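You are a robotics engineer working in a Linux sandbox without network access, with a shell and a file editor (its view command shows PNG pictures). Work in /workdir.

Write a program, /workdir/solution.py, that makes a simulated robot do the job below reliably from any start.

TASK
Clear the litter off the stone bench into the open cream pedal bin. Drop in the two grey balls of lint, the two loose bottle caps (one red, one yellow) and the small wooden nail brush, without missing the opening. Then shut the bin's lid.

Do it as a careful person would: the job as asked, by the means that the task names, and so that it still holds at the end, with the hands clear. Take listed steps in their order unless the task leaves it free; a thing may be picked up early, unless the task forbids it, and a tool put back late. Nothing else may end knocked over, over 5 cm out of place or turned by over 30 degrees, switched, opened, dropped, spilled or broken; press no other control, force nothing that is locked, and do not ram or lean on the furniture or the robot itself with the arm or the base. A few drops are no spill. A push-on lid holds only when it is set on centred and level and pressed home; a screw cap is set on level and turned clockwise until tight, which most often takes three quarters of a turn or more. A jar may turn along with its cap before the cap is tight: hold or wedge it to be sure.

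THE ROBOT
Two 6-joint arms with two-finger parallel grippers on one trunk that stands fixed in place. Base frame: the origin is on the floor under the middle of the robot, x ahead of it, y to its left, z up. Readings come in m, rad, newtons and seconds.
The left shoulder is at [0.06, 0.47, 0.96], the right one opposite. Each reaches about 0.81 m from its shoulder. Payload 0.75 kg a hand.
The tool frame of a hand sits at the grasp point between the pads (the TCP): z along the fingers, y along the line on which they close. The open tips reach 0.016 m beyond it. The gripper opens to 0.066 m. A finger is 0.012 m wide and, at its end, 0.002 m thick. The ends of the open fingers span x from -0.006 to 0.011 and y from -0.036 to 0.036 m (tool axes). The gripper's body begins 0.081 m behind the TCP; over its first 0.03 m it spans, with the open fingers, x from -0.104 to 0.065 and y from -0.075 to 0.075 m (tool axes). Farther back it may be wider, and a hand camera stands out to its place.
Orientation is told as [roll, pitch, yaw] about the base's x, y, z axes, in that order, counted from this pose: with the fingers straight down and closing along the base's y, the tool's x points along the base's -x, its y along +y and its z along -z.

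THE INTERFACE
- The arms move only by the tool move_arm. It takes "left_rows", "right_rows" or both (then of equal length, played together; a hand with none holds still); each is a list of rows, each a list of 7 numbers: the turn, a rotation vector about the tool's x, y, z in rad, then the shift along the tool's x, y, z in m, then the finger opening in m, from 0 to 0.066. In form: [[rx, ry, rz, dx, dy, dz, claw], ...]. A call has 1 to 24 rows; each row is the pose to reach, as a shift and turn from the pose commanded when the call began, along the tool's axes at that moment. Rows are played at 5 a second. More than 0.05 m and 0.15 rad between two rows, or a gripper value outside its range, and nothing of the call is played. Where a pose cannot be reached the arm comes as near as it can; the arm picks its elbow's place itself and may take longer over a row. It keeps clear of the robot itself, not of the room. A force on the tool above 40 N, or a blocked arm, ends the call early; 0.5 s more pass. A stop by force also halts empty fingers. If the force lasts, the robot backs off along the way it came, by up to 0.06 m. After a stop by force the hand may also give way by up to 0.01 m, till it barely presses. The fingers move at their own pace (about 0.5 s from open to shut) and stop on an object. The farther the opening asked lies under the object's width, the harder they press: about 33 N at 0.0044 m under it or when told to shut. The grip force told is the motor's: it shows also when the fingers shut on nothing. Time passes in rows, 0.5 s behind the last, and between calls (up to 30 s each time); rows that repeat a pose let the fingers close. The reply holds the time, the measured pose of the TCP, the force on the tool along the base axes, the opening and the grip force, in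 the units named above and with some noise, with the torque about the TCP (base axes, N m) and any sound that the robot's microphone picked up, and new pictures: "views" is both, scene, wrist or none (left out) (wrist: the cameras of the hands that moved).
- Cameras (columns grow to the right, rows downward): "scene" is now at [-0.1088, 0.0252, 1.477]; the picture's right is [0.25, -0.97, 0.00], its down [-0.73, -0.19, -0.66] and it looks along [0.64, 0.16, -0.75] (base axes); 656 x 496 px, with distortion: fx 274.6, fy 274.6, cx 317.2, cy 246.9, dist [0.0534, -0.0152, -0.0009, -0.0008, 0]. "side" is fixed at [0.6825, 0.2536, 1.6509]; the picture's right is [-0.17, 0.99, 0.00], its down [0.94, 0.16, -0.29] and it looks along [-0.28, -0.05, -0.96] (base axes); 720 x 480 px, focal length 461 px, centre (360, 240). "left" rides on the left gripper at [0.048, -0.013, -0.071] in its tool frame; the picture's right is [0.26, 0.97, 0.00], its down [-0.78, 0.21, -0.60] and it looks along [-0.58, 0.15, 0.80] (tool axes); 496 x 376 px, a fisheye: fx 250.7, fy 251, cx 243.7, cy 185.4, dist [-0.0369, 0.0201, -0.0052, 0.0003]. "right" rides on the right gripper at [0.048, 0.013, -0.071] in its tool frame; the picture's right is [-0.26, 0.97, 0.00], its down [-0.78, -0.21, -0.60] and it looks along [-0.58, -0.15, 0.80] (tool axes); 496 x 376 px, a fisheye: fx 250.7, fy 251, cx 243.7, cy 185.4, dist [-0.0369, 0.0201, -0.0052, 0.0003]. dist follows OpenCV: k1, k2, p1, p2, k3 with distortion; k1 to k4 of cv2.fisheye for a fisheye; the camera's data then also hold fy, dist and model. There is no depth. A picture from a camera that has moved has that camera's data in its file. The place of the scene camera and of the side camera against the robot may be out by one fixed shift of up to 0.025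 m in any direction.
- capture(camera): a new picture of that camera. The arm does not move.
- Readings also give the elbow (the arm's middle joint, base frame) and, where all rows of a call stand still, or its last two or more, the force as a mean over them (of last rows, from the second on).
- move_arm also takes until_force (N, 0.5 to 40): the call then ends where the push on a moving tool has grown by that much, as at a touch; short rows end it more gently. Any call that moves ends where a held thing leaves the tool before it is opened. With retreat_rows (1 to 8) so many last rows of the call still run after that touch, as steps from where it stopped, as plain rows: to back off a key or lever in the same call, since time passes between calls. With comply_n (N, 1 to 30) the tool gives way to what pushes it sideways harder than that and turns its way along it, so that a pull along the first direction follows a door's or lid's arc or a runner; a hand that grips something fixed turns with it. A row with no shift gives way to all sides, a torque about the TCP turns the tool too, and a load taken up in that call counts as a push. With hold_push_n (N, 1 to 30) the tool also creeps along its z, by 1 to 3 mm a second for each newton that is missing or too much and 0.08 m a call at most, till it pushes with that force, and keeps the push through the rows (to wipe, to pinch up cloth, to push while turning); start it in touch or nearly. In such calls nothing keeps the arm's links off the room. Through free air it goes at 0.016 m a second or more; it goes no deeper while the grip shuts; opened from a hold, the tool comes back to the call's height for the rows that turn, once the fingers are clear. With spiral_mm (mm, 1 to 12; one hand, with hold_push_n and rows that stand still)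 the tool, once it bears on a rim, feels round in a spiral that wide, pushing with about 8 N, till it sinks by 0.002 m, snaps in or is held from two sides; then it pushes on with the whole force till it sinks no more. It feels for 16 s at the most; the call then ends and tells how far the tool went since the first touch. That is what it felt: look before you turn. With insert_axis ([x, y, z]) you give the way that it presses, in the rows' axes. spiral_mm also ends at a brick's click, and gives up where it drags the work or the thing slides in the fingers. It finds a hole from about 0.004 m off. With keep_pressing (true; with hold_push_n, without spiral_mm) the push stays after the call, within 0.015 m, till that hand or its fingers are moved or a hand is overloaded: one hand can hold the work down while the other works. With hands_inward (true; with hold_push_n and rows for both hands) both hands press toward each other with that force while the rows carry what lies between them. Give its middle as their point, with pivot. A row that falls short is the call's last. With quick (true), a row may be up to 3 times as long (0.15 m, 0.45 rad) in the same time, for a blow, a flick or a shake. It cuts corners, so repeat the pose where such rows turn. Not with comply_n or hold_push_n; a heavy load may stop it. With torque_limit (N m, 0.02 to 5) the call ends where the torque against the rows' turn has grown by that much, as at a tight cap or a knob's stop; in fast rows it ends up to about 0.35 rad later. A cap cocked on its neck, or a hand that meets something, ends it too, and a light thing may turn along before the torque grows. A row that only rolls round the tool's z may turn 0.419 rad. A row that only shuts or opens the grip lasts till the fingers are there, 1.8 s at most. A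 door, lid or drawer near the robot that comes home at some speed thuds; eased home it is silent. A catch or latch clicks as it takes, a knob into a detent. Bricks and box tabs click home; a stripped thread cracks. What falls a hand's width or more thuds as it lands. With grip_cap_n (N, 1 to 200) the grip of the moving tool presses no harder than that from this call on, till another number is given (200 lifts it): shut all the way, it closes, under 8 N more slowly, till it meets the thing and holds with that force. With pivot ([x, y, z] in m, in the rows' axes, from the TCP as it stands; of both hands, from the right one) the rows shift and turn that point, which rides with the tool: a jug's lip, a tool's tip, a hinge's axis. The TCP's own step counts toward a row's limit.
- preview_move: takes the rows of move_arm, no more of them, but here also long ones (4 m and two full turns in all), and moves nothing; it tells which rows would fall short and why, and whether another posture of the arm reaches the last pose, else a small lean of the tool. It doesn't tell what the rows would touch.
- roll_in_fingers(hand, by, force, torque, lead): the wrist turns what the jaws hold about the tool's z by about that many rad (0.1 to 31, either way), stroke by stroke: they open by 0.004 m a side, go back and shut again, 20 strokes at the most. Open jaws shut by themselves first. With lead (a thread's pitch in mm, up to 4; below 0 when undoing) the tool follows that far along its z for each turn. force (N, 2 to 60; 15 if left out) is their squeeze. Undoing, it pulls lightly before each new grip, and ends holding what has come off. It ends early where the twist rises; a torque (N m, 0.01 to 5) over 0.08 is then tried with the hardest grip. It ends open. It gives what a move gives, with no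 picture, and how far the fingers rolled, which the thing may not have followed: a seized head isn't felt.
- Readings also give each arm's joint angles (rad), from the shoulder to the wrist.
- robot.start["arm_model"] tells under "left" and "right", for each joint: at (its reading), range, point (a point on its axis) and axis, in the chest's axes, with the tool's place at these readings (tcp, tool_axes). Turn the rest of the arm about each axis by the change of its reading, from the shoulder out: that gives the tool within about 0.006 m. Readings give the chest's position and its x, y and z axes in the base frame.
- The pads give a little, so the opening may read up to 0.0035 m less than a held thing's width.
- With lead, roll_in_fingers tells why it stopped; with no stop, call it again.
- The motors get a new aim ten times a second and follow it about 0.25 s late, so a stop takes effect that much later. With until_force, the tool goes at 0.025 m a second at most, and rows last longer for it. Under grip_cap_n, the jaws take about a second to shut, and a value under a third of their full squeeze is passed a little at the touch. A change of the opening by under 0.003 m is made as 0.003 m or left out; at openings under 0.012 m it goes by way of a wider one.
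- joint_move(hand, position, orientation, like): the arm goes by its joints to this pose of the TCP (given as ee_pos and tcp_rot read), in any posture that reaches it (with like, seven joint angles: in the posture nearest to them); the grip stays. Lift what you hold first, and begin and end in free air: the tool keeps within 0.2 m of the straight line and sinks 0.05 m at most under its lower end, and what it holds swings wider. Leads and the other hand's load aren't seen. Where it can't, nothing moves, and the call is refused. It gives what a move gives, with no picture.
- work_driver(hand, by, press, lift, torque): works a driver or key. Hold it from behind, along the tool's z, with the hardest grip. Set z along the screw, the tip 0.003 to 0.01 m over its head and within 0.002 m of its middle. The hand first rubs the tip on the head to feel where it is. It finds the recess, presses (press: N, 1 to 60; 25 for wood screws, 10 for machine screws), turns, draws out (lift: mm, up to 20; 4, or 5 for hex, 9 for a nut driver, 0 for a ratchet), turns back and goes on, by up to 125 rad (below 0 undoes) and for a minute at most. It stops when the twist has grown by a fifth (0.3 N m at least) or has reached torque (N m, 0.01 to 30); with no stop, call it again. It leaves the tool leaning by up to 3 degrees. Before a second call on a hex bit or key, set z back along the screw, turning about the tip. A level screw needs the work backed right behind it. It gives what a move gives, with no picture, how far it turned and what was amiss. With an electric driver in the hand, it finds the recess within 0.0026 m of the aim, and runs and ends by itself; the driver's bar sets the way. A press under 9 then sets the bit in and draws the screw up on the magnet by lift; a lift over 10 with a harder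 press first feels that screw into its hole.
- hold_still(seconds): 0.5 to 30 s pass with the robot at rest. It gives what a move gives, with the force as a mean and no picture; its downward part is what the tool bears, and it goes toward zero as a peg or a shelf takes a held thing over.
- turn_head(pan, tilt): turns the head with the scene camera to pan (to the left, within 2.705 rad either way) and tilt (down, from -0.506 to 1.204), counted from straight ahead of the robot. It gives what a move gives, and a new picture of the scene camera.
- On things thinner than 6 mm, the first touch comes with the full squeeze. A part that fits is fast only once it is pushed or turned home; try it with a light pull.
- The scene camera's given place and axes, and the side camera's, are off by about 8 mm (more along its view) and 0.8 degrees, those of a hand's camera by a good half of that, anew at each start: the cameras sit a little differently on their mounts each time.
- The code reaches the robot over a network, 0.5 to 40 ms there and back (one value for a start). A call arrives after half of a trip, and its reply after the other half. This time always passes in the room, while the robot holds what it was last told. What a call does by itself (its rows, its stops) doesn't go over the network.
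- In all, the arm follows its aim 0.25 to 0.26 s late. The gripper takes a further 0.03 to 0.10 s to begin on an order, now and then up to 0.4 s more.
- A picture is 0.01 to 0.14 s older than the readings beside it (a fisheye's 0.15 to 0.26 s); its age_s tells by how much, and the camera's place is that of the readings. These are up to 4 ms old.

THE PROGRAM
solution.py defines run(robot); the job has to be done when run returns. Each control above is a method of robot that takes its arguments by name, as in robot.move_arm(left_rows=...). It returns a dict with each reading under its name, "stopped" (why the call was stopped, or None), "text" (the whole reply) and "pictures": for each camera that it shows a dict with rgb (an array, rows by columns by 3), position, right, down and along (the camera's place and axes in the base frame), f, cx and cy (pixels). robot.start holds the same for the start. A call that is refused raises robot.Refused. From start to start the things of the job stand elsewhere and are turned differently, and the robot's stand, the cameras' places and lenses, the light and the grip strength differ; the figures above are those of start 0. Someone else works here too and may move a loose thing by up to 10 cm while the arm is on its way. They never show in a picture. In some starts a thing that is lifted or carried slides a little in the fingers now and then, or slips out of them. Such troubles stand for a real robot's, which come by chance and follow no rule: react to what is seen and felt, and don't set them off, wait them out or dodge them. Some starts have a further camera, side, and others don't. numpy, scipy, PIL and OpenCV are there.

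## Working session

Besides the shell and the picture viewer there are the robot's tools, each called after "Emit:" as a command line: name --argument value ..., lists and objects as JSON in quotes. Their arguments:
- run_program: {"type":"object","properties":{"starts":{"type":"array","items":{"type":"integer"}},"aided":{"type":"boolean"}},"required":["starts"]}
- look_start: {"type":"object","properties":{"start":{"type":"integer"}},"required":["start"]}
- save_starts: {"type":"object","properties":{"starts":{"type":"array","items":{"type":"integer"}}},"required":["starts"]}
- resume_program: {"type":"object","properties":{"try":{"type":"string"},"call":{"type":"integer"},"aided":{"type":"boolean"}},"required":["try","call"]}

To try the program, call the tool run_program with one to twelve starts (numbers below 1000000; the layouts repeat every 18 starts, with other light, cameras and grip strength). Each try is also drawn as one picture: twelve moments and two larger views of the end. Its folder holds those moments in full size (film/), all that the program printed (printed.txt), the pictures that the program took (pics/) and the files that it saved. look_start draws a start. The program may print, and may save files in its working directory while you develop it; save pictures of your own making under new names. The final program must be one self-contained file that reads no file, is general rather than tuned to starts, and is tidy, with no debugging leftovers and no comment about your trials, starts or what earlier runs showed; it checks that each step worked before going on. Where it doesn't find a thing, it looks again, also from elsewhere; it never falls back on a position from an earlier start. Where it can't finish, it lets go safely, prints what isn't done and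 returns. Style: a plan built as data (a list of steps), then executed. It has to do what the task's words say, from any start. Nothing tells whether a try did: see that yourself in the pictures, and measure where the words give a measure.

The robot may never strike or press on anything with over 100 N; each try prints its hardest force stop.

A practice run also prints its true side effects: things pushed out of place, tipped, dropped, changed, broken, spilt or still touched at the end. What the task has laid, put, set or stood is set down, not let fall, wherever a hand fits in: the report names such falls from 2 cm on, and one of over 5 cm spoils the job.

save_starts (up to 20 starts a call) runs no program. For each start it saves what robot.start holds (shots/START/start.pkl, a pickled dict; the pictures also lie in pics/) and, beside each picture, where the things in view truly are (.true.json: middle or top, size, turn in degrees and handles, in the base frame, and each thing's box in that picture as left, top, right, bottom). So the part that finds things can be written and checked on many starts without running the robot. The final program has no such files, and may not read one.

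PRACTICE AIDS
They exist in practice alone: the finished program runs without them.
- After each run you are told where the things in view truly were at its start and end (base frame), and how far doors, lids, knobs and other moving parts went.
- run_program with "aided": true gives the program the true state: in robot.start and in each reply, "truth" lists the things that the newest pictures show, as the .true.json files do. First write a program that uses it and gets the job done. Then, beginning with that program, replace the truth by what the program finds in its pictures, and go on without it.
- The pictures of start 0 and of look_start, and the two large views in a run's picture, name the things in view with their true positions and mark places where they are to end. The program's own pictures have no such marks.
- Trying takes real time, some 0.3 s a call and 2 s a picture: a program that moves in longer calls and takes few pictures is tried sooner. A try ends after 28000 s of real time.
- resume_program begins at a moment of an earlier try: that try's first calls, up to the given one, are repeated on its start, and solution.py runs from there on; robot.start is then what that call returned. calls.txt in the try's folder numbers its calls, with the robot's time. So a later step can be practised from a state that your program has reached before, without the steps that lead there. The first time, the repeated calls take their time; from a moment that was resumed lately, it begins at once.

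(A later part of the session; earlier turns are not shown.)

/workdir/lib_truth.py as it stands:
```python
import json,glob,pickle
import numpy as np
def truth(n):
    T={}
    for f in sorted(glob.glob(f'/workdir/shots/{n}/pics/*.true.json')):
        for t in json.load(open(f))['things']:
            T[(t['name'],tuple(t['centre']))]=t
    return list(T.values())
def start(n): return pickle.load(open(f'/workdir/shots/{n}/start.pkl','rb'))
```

View /tmp/m_scene0.png

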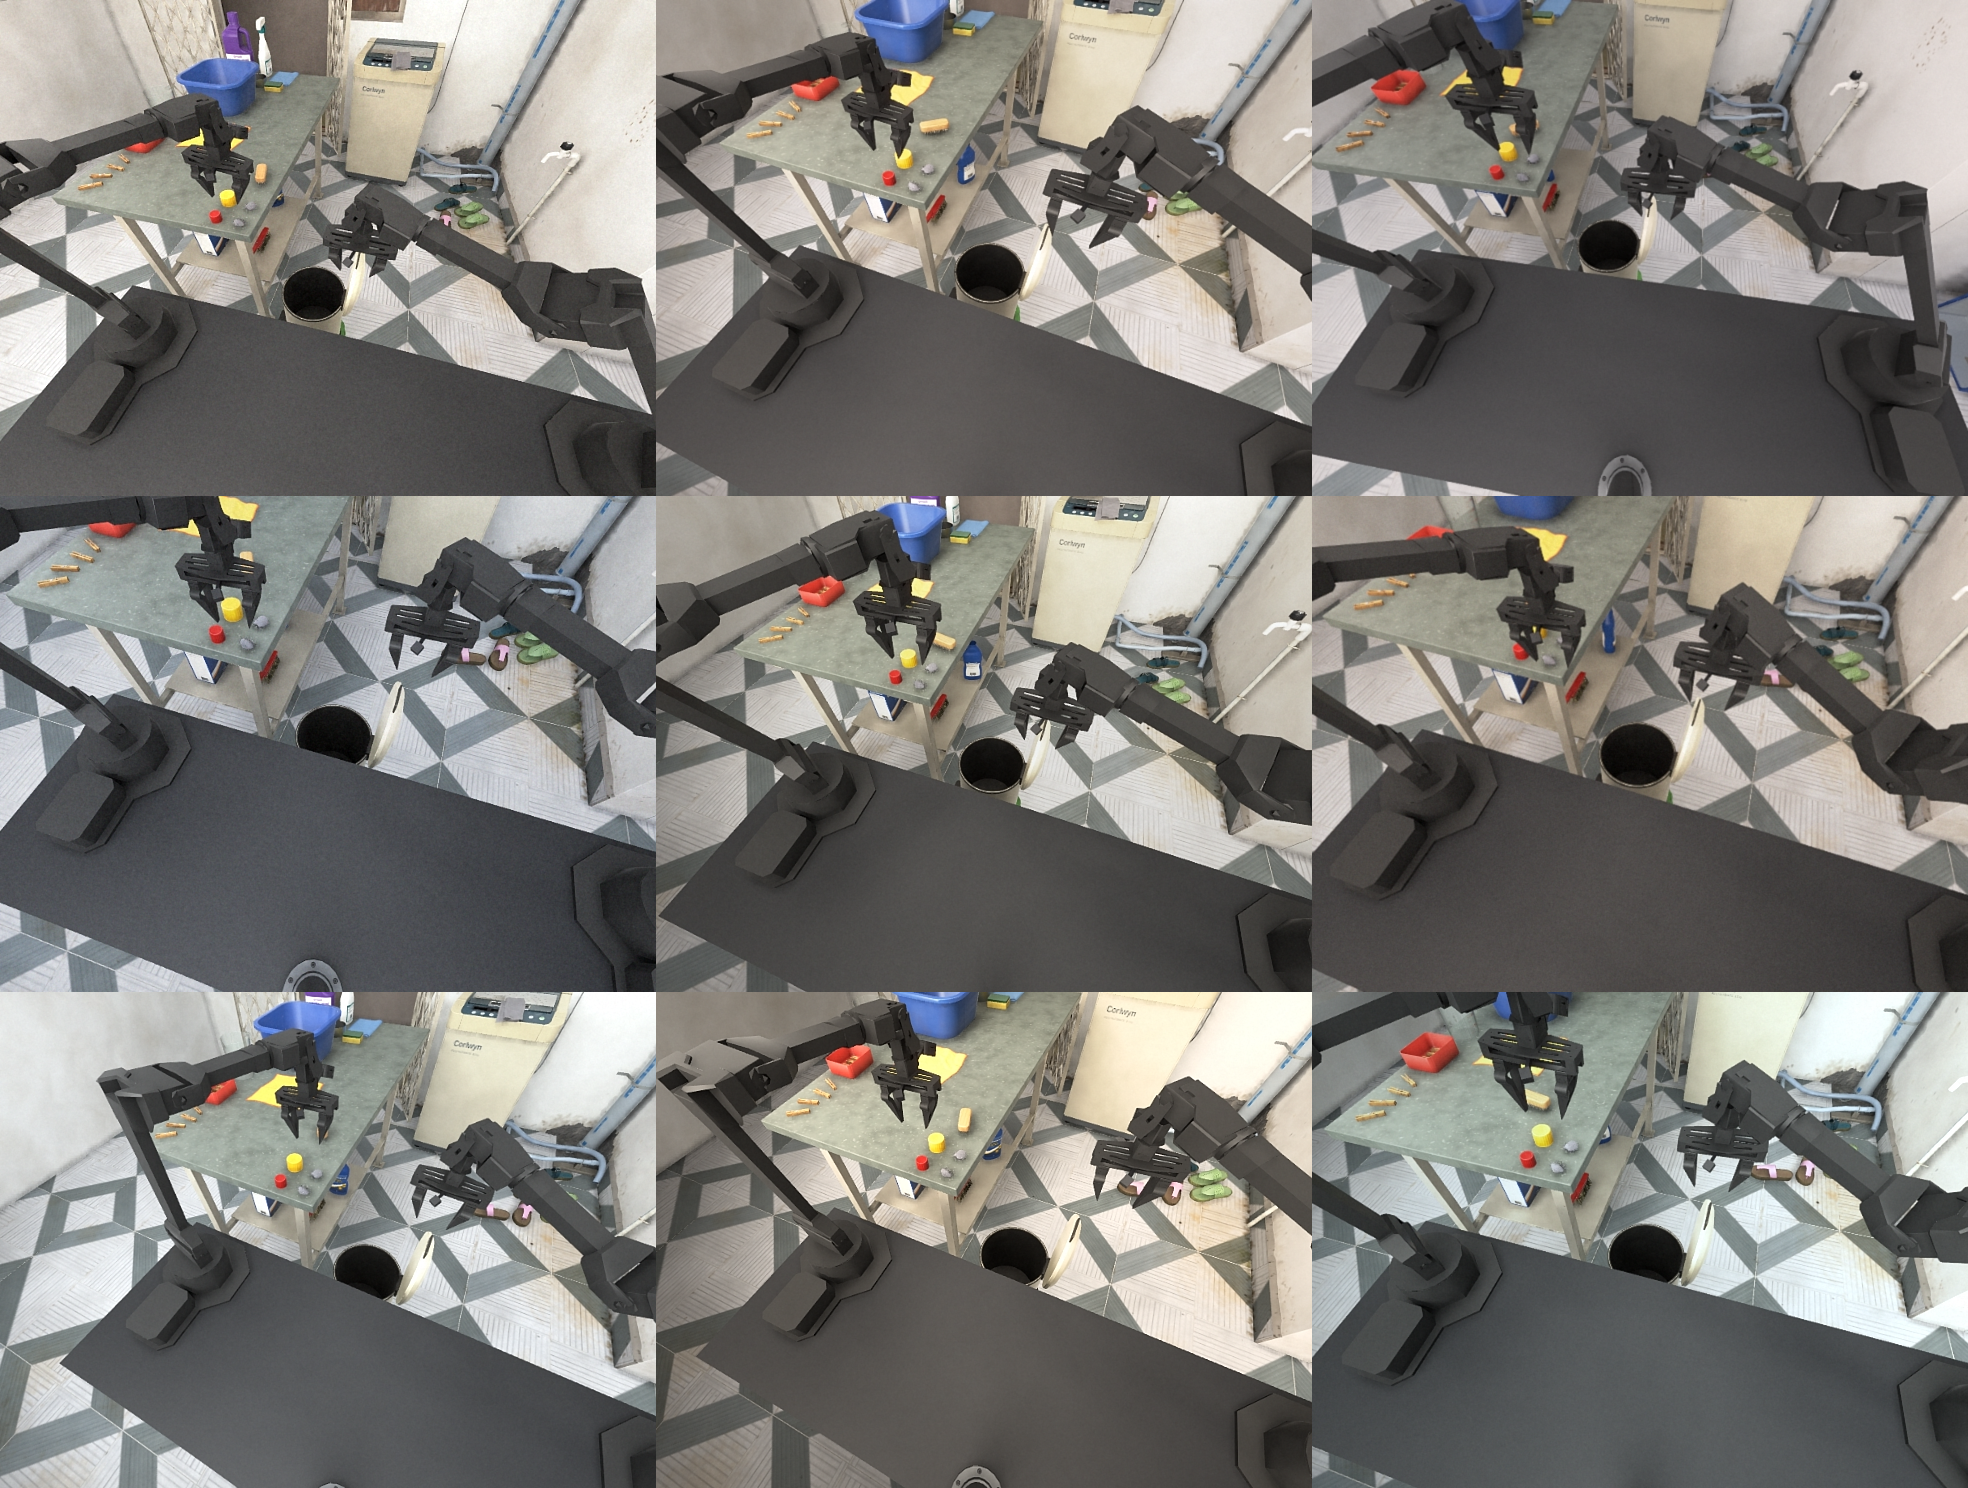

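View /tmp/m_scene1.png

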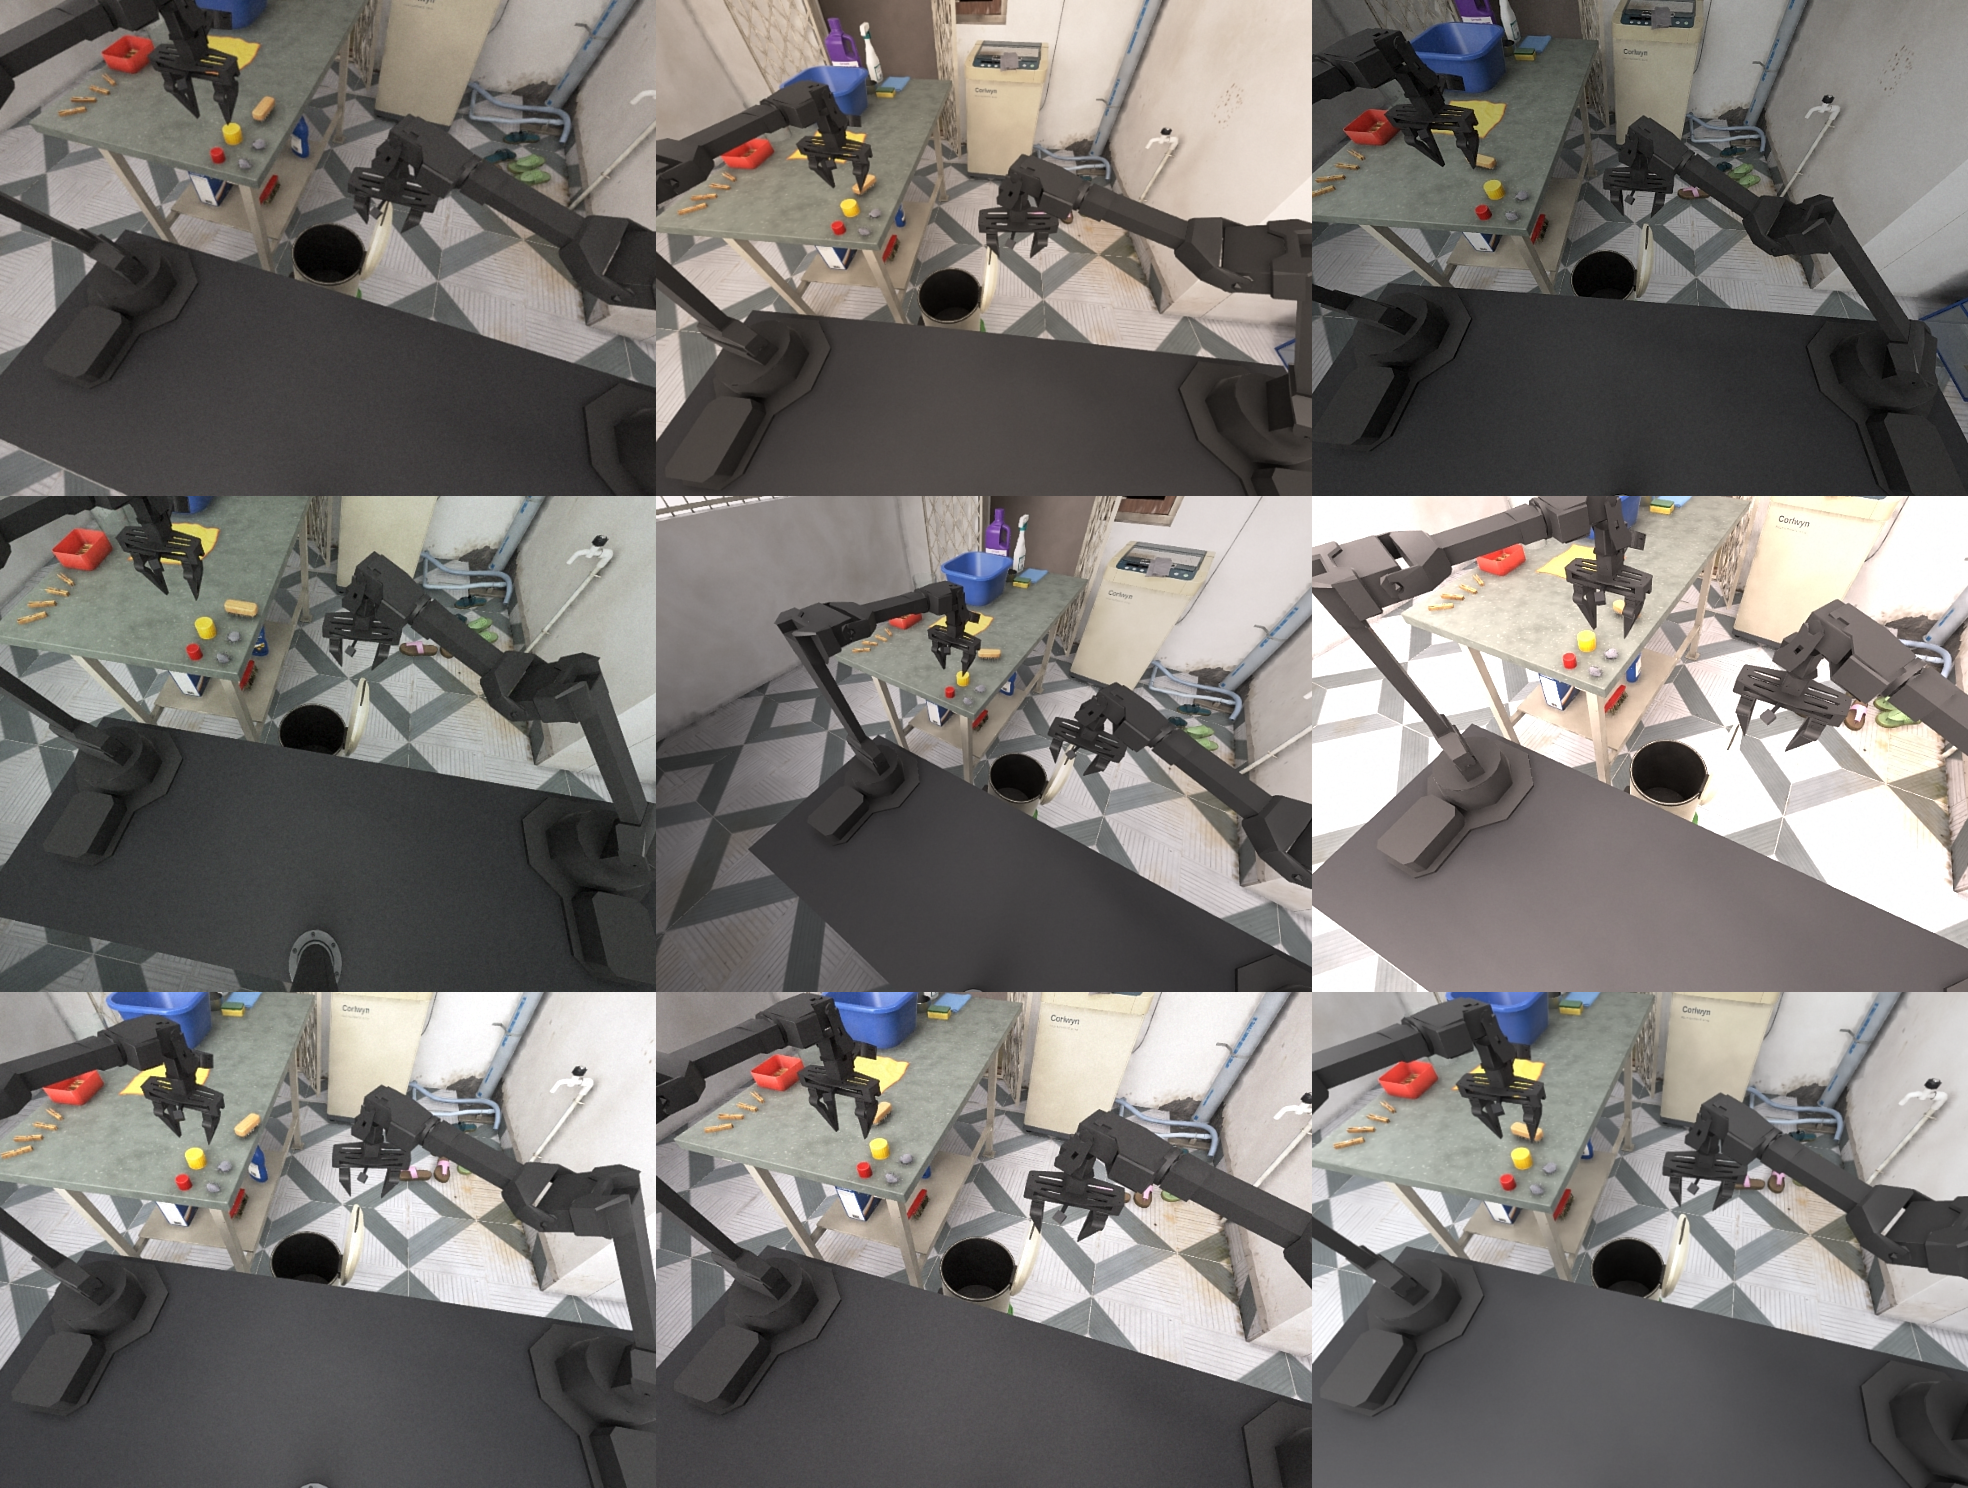

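View /tmp/m_left0.png

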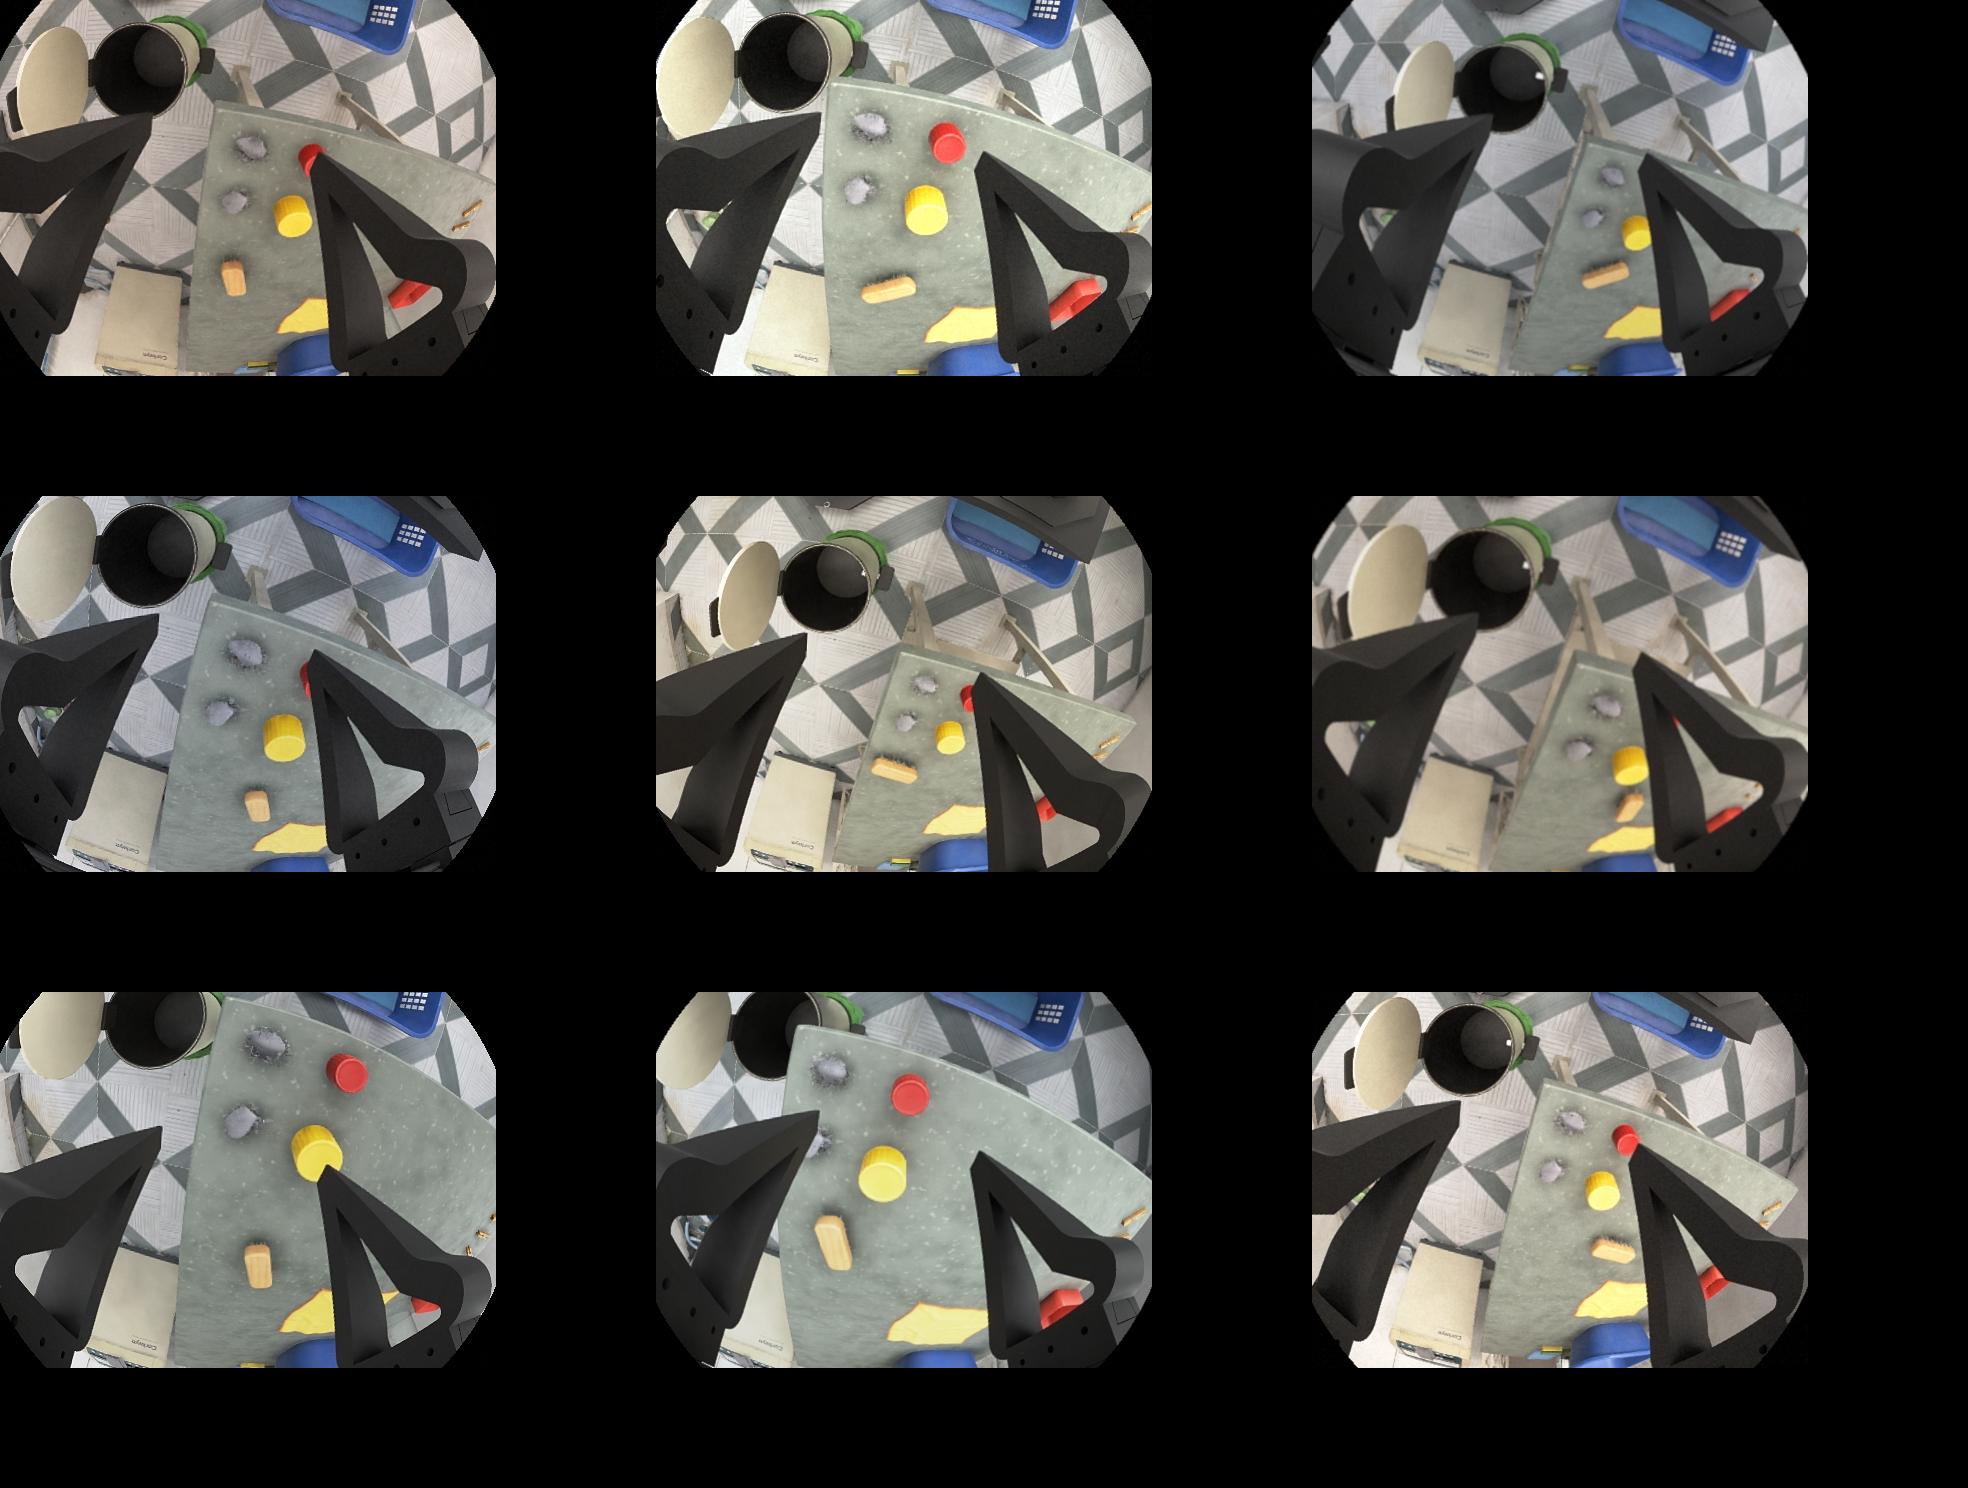

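View /tmp/m_side0.png

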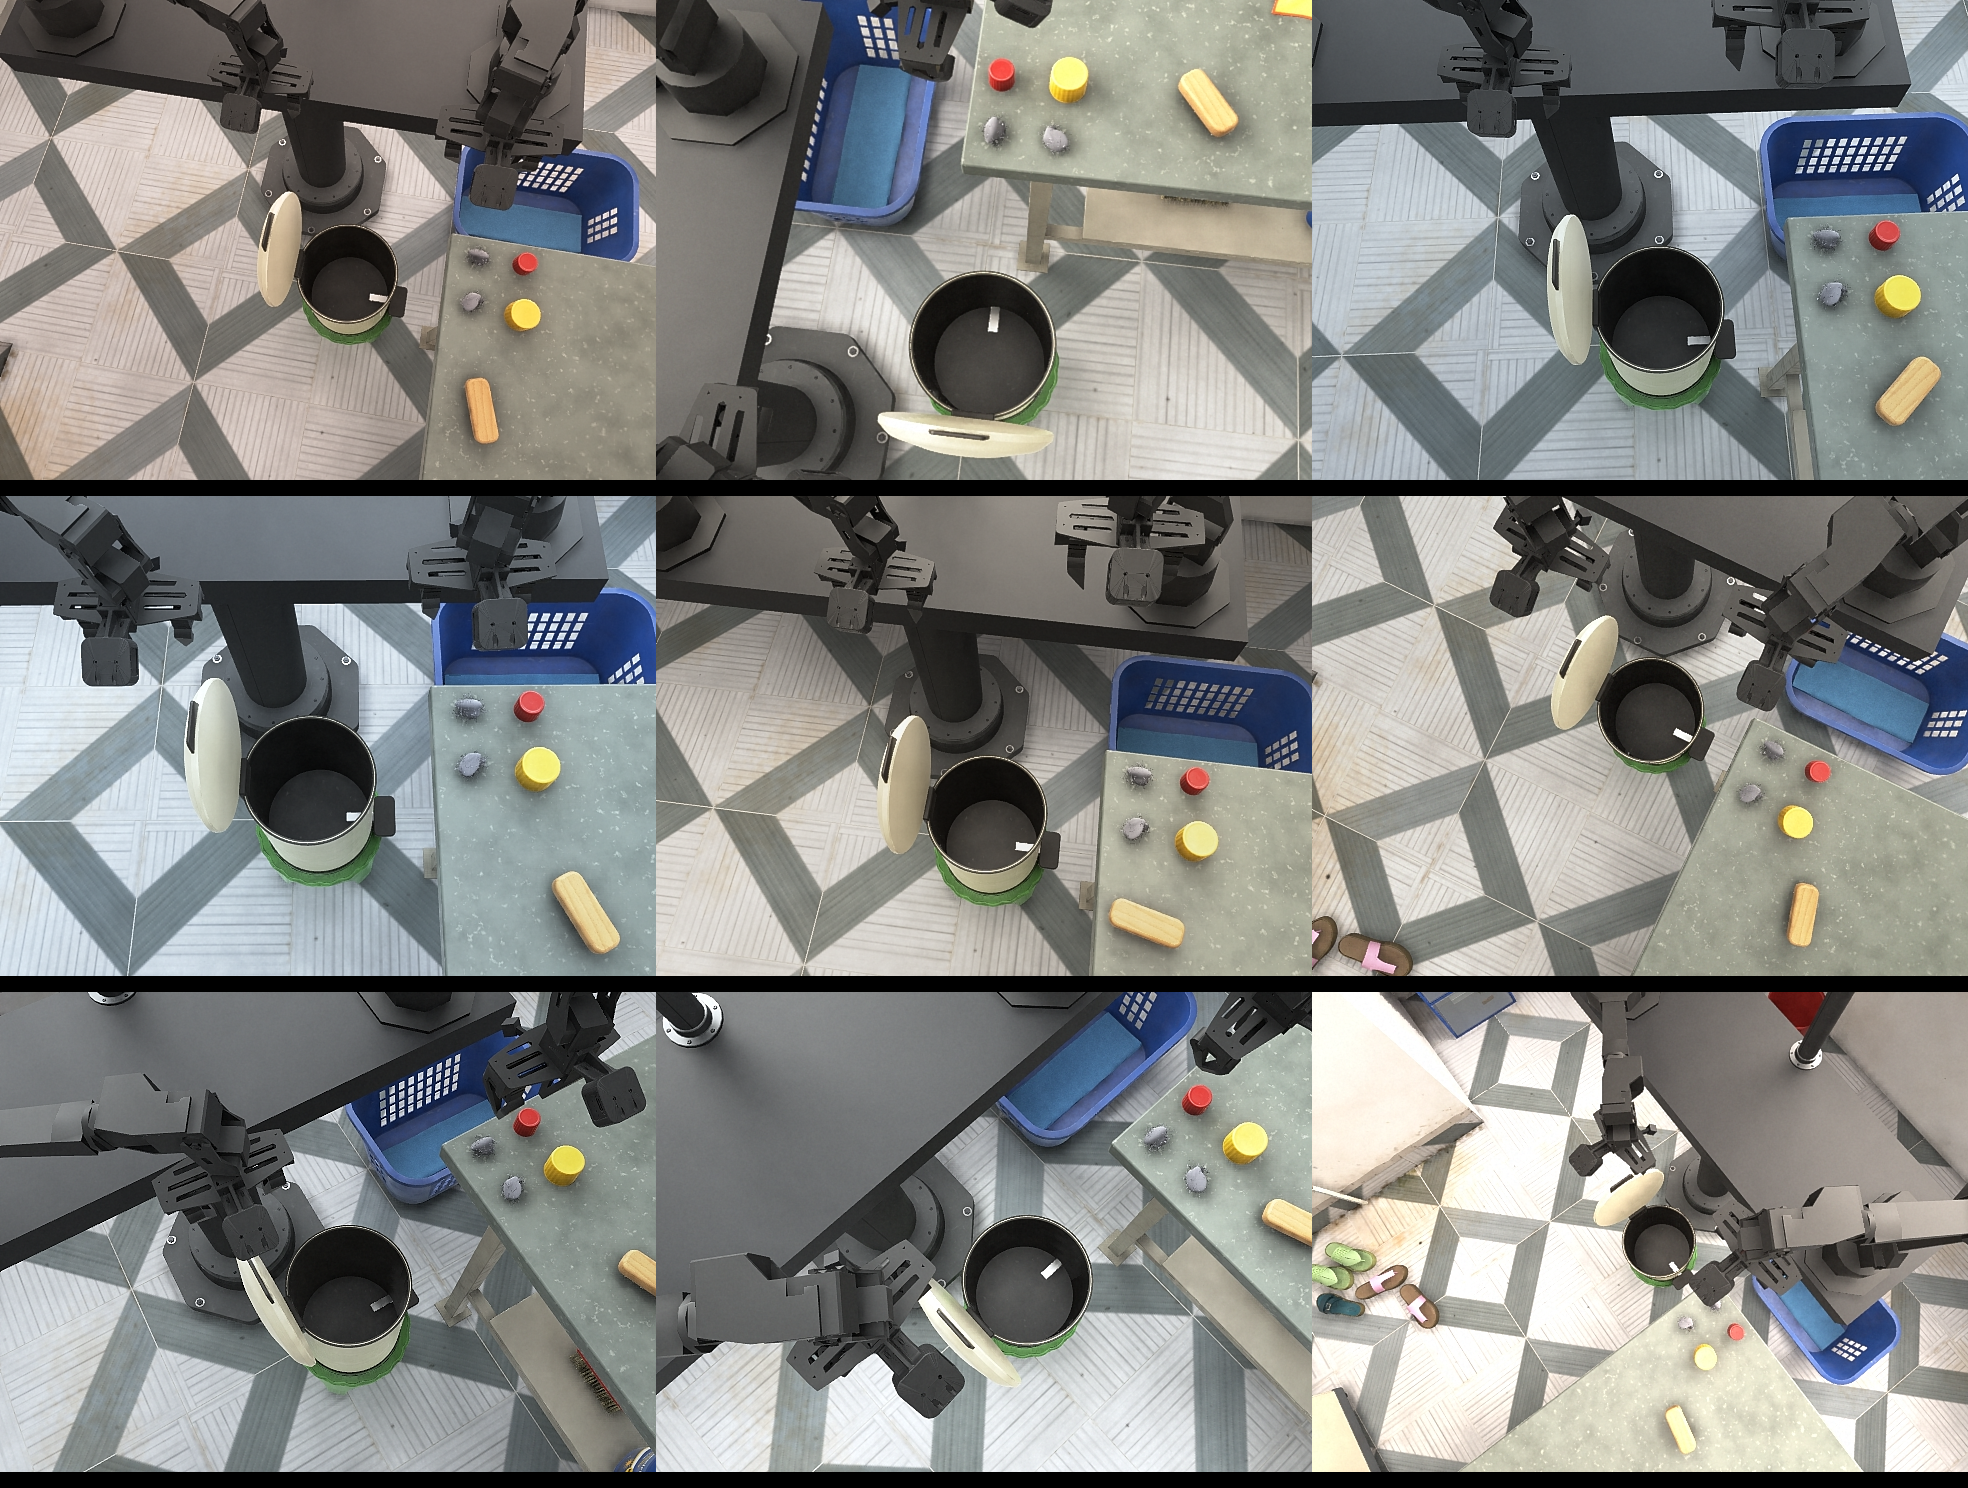

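```bash
cd /workdir; cat > cam.py <<'E'
import numpy as np, cv2
from scipy.spatial.transform import Rotation as Rot
def axes(p): 
    A=np.array([p['right'],p['down'],p['along']],float).T
    u,_,v=np.linalg.svd(A); return u@v
def proj_cam(p,X):
    X=np.atleast_2d(X)
    f=p['f'];fy=p.get('fy',f);d=p.get('dist',np.zeros(5))
    if p.get('model')=='fisheye':
        r=np.hypot(X[:,0],X[:,1]);th=np.arctan2(r,X[:,2])
        td=th*(1+d[0]*th**2+d[1]*th**4+d[2]*th**6+d[3]*th**8)
        s=td/np.maximum(r,1e-12); x=X[:,0]*s;y=X[:,1]*s
    else:
        a=X[:,0]/X[:,2];b=X[:,1]/X[:,2];r2=a*a+b*b
        k=1+d[0]*r2+d[1]*r2**2+d[4]*r2**3
        x=a*k+2*d[2]*a*b+d[3]*(r2+2*a*a);y=b*k+d[2]*(r2+2*b*b)+2*d[3]*a*b
    return np.c_[p['cx']+f*x,p['cy']+fy*y]
def proj(p,X,R=None,c=None):
    R=axes(p) if R is None else R; c=np.array(p['position']) if c is None else c
    return proj_cam(p,(np.atleast_2d(X)-c)@R)
def cloud(t):
    c=np.array(t['centre'])
    if t['name']=='lid':
        a=np.linspace(0,2*np.pi,48);r=t['size'][0]/2
        return np.vstack([np.c_[c[0]+r*np.cos(a),c[1]+r*np.sin(a),np.full(48,z)] for z in t['foot_top_z']])
    if t['name'] in('nail brush','pedal bin'):
        s=np.array(t['size'])/2
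        P=np.array([[i,j,k] for i in(-1,1) for j in(-1,1) for k in(-1,1)])*s
        return c+Rot.from_euler('z',t['yaw'],degrees=True).apply(P)
    return c[None]
E
python3 -c "
from lib_truth import *; from cam import *
for n in range(18):
    s=start(n)
    for c in ['scene','left']:
        p=s['pictures'][c]
        T=json.load(open(f'shots/{n}/pics/000_{c}.true.json'))['things']
        o=[]
        for t in T:
            if t['name'] in('lid','nail brush','ball of lint'):
                b=t['box'];u=proj(p,t['centre'])[0]
                o.append((np.array([b[0]+b[2],b[1]+b[3]])/2-u).round(1).tolist())
        print(n,c,o)
    print('   cam in tool', end=' ')
    p=s['pictures']['left']
    Rt=Rot.from_euler('xyz',s['left_tcp_rot']).as_matrix()@np.diag([-1,1,-1])
    print((Rt.T@(p['position']-np.array(s['left_ee_pos']))).round(4),(Rt.T@axes(p)).T.round(3).tolist(),p['cx'],p['cy'],p['dist'])
"
```

```text
0 scene [[-0.7, -2.7], [-2.0, -1.3], [-2.3, -1.6], [-2.0, -1.4], [-1.6, -1.6]]
0 left [[-16.2, -5.5], [-7.7, -5.2], [-12.1, -13.6], [-5.4, -9.3], [-1.7, -2.9]]
   cam in tool [ 0.0476 -0.0125 -0.0708] [[0.256, 0.967, -0.001], [-0.776, 0.205, -0.596], [-0.576, 0.154, 0.803]] 243.7 185.4 [-0.0369  0.0201 -0.0052  0.0003]
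1 scene [[-1.5, -2.7], [-3.3, -2.5], [-3.7, -2.1], [-3.4, -2.3], [-2.5, -4.5]]
1 left [[-1.0, 1.3], [6.0, 4.0], [1.0, -4.2], [5.6, -3.1], [9.7, 2.1]]
   cam in tool [ 0.0485 -0.0124 -0.0708] [[0.255, 0.967, -0.0], [-0.775, 0.204, -0.598], [-0.579, 0.153, 0.801]] 243.7 185.4 [-0.0369  0.0201 -0.0052  0.0003]
2 scene [[-3.0, -1.0], [-3.0, 0.8], [-2.8, 0.5], [-1.9, 0.7], [-3.2, 0.4]]Traceback (most recent call last):
  File "<string>", line 11, in <module>
    b=t['box'];u=proj(p,t['centre'])[0]
      ~^^^^^^^
KeyError: 'box'
```

```bash
cd /workdir; mkdir -p dev; cat > dev/base.py <<'E'
import pickle, numpy as np
from scipy.spatial.transform import Rotation as Rot
DOWN=np.diag([-1.,1.,-1.])
def rpy(r,p,y): return Rot.from_euler('xyz',[r,p,y]).as_matrix()@DOWN
LOG=[]
class Hand:
    def __init__(s,robot,side):
        s.robot=robot;s.side=side;s.r=robot.start;s.claw=0.066
    @property
    def p(s): return np.array(s.r[s.side+'_ee_pos'])
    @property
    def R(s): return rpy(*s.r[s.side+'_tcp_rot'])
    def rows(s,p,R,step=0.04,turn=0.12,claw=None):
        d=s.R.T@(np.array(p)-s.p); w=Rot.from_matrix(s.R.T@R).as_rotvec()
        n=int(max(1,np.ceil(np.linalg.norm(d)/step),np.ceil(np.linalg.norm(w)/turn)))
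        return [[*map(float,w*(i+1)/n),*map(float,d*(i+1)/n),s.claw] for i in range(n)]
    def go(s,p,R=None,step=0.04,tag='',**kw):
        R=s.R if R is None else R
        rows=s.rows(p,R,step)[:24]
        s.r=s.robot.move_arm(**{s.side+'_rows':rows},**kw)
        s.show(tag,np.array(p),R)
        return s.r
    def grip(s,w,**kw):
        s.claw=w
        s.r=s.robot.move_arm(**{s.side+'_rows':[[0,0,0,0,0,0,w]]*2},**kw)
        s.show('grip')
    def show(s,tag,p=None,R=None):
        r=s.r;h=s.side
        e='' if p is None else f' err {((s.p-p)*1000).round(1)} {np.degrees(Rot.from_matrix(s.R@R.T).as_rotvec()).round(1)}'
        print(f"{tag} t={r['clock']} p={s.p}{e} F={r[h+'_contact_force']} w={r[h+'_width']} g={r[h+'_finger_force']} stop={r['stopped']}")
    def snap(s,tag,cam=None):
        r=s.robot.capture(camera=cam or s.side)
        LOG.append((tag,r,s.r)); return r
def dump():
    pickle.dump(LOG,open('log.pkl','wb'))
E
cat dev/base.py > solution.py; cat >> solution.py <<'E'
def run(robot):
    L=Hand(robot,'left')
    T=robot.start['truth']
    print(T if not isinstance(T,list) else [t['name'] for t in T])
    LOG.append(('start',robot.start,robot.start))
    try:
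        things=T if isinstance(T,list) else T['things']
        y=[t for t in things if t['name']=='lid' and t['size'][0]>0.04][0]
        c=np.array(y['centre'])
        R=rpy(0,0,0)
        for d in [(-0.04,-0.04,0.2),(0.04,-0.04,0.2),(0.04,0.04,0.2),(-0.04,0.04,0.2),(0,0,0.15),(0,0,0.10),(0,0,0.07),(0,0,0.05)]:
            L.go(c+d,R,tag='a'); L.go(c+d,R,tag='b'); 
            r=L.snap(str(d))
        print(r['text']); print(r.keys())
        print(L.r['text'])
        L.go(c+(0,0,0.1),R)
        for yaw in (0.7,1.4,-0.7,-1.4):
            L.go(c+(0,0,0.1),rpy(0,0,yaw));L.go(c+(0,0,0.1),rpy(0,0,yaw));L.snap('yaw%f'%yaw)
        L.go(c+(0,0,0.1),R)
        b=np.array([t for t in things if t['name']=='pedal bin'][0]['centre'])
        for z in (0.98,0.9,0.8,0.7):
            L.go([b[0],b[1]+0.03,z],R);L.go([b[0],b[1]+0.03,z],R);L.snap('bin%f'%z);L.snap('binscene','scene')
        print(L.r['text'])
    finally:
        dump()
E
```

```text
(no output)
```

Emit:
run_program --starts '[0]' --aided true

```text
start 0: the program ran to its end; ended at 39 s after 54 calls; force stops 0; side effects: none; picture: runs/002_start0/film.png
truly, at the start (base frame, m): ball of lint middle [0.448, 0.421, 0.858]; pedal bin middle [0.45, 0.18, 0.372], turned 180.0 degrees; ball of lint middle [0.53, 0.417, 0.859]; lid middle [0.45, 0.5, 0.864], turned -90.0 degrees; lid middle [0.54, 0.5, 0.868], turned -90.0 degrees; nail brush middle [0.7, 0.445, 0.867], turned 17.0 degrees; pedal bin lid middle [0.45, 0.032, 0.674], turned to 94.0 degrees (shut 0.0, open 94.0)
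truly, at the end (base frame, m): ball of lint middle [0.448, 0.421, 0.858]; pedal bin middle [0.45, 0.18, 0.372], turned 180.0 degrees; ball of lint middle [0.53, 0.417, 0.859]; lid middle [0.45, 0.5, 0.864], turned -90.0 degrees; lid middle [0.54, 0.5, 0.868], turned -90.0 degrees; nail brush middle [0.7, 0.445, 0.867], turned 17.0 degrees; pedal bin lid middle [0.45, 0.032, 0.674], turned to 94.0 degrees (shut 0.0, open 94.0)
truly, parts that move: pedal bin lid turns from 0 (shut) to 94 (open) degrees: 94 at the start, 94 to 94 on the way, 94 at the end
err [ 1.4 -0.5  3.4] [ 0.1 -0.7 -0.3] F=[7.4, 0.5, -2.6] w=0.0661 g=0.1 stop=None
 t=20.5 p=[0.5414 0.4995 0.9715] err [ 1.4 -0.5  3.5] [ 0.1 -0.6  0.2] F=[18.8, 0.0, 2.9] w=0.0661 g=0.1 stop=None
 t=24.6 p=[0.5393 0.5002 0.9699] err [-0.7  0.2  1.9] [-0.2 -0.2  0.7] F=[11.0, 0.1, 1.5] w=0.0661 g=0.0 stop=None
 t=25.3 p=[0.5388 0.5005 0.97  ] err [-1.2  0.5  2. ] [-0.1 -0.1  0. ] F=[-1.3, 1.0, -2.6] w=0.0661 g=0.1 stop=None
 t=27.1 p=[0.539  0.5005 0.9704] err [-1.   0.5  2.4] [ 0.1 -0.1  0.2] F=[-18.1, -1.5, -6.0] w=0.0661 g=0.0 stop=None
 t=27.8 p=[0.5396 0.4998 0.9704] err [-0.4 -0.2  2.4] [ 0.  -0.3 -0.7] F=[-11.9, -0.3, -2.6] w=0.0661 g=0.0 stop=None
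 t=30.8 p=[0.5406 0.4996 0.9702] err [ 0.6 -0.4  2.2] [-0.  -0.5 -0.6] F=[-2.1, -0.5, 3.1] w=0.0661 g=0.0 stop=None
 t=32.9 p=[0.4533 0.2126 0.9803] err [3.3 2.6 0.3] [0.5 0.  0.6] F=[-16.9, 11.8, -6.0] w=0.0661 g=0.1 stop=None
 t=33.6 p=[0.4514 0.2089 0.9802] err [ 1.4 -1.1  0.2] [0.4 0.1 0.5] F=[-3.1, 4.0, 1.9] w=0.0661 g=0.1 stop=None
 t=34.8 p=[0.4519 0.2066 0.9054] err [ 1.9 -3.4  5.4] [-0.5 -0.5 -0.3] F=[3.9, -2.4, 6.8] w=0.0661 g=0.0 stop=None
 t=35.5 p=[0.4492 0.2088 0.8984] err [-0.8 -1.2 -1.6] [-0.3 -0.2 -0.3] F=[3.5, -3.4, 5.9] w=0.0661 g=0.1 stop=None
 t=36.7 p=[0.4496 0.2091 0.8003] err [-0.4 -0.9  0.3] [ 0.   0.  -0.3] F=[4.2, -3.4, 5.2] w=0.0661 g=0.1 stop=None
 t=37.4 p=[0.45   0.2096 0.7991] err [ 0.  -0.4 -0.9] [ 0.   0.  -0.2] F=[3.9, -2.6, 5.2] w=0.0661 g=0.1 stop=None
 t=38.7 p=[0.4467 0.2146 0.6974] err [-3.3  4.6 -2.6] [0.6 0.9 0.1] F=[-14.1, 7.4, 7.4] w=0.0661 g=0.1 stop=None
 t=39.4 p=[0.4492 0.2128 0.6976] err [-0.8  2.8 -2.4] [0.2 0.3 0.3] F=[-11.6, 9.5, 5.1] w=0.0661 g=0.0 stop=None
clock: 39.4
left_ee_pos: [0.4492, 0.2128, 0.6976]
left_tcp_rot: [0.004, 0.005, 0.005]
left_contact_force: [-11.6, 9.5, 5.1]
left_wrist_torque: [0.05, 0.28, 0.05]
left_width: 0.0661
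left_finger_force: 0.0
left_joint angles: [0.583, 0.838, 0.0, 1.55, 0.002, 0.759, 0.586]
left_elbow: [0.2789, 0.3248, 1.1159]
right_ee_pos: [0.2883, 0.0248, 0.965]
right_tcp_rot: [-0.017, 0.005, 0.001]
right_contact_force: [0.0, -0.5, -0.1]
right_wrist_torque: [0.01, 0.0, -0.03]
right_width: 0.0661
right_finger_force: 0.0
right_joint angles: [1.14, 0.759, 0.0, 0.717, -0.002, 1.682, 1.136]
right_elbow: [0.164, -0.2429, 1.137]
left joints allow a turn about the tool's z of: [3.665, -2.443]
chest position: [0.0001, 0.0001, 0.9599]
chest axes: [[1.0, 0.0, 0.0], [0.0, 1.0, 0.0], [0.0, 0.0, 1.0]]
head pan, tilt: [0.251, 0.853]
```

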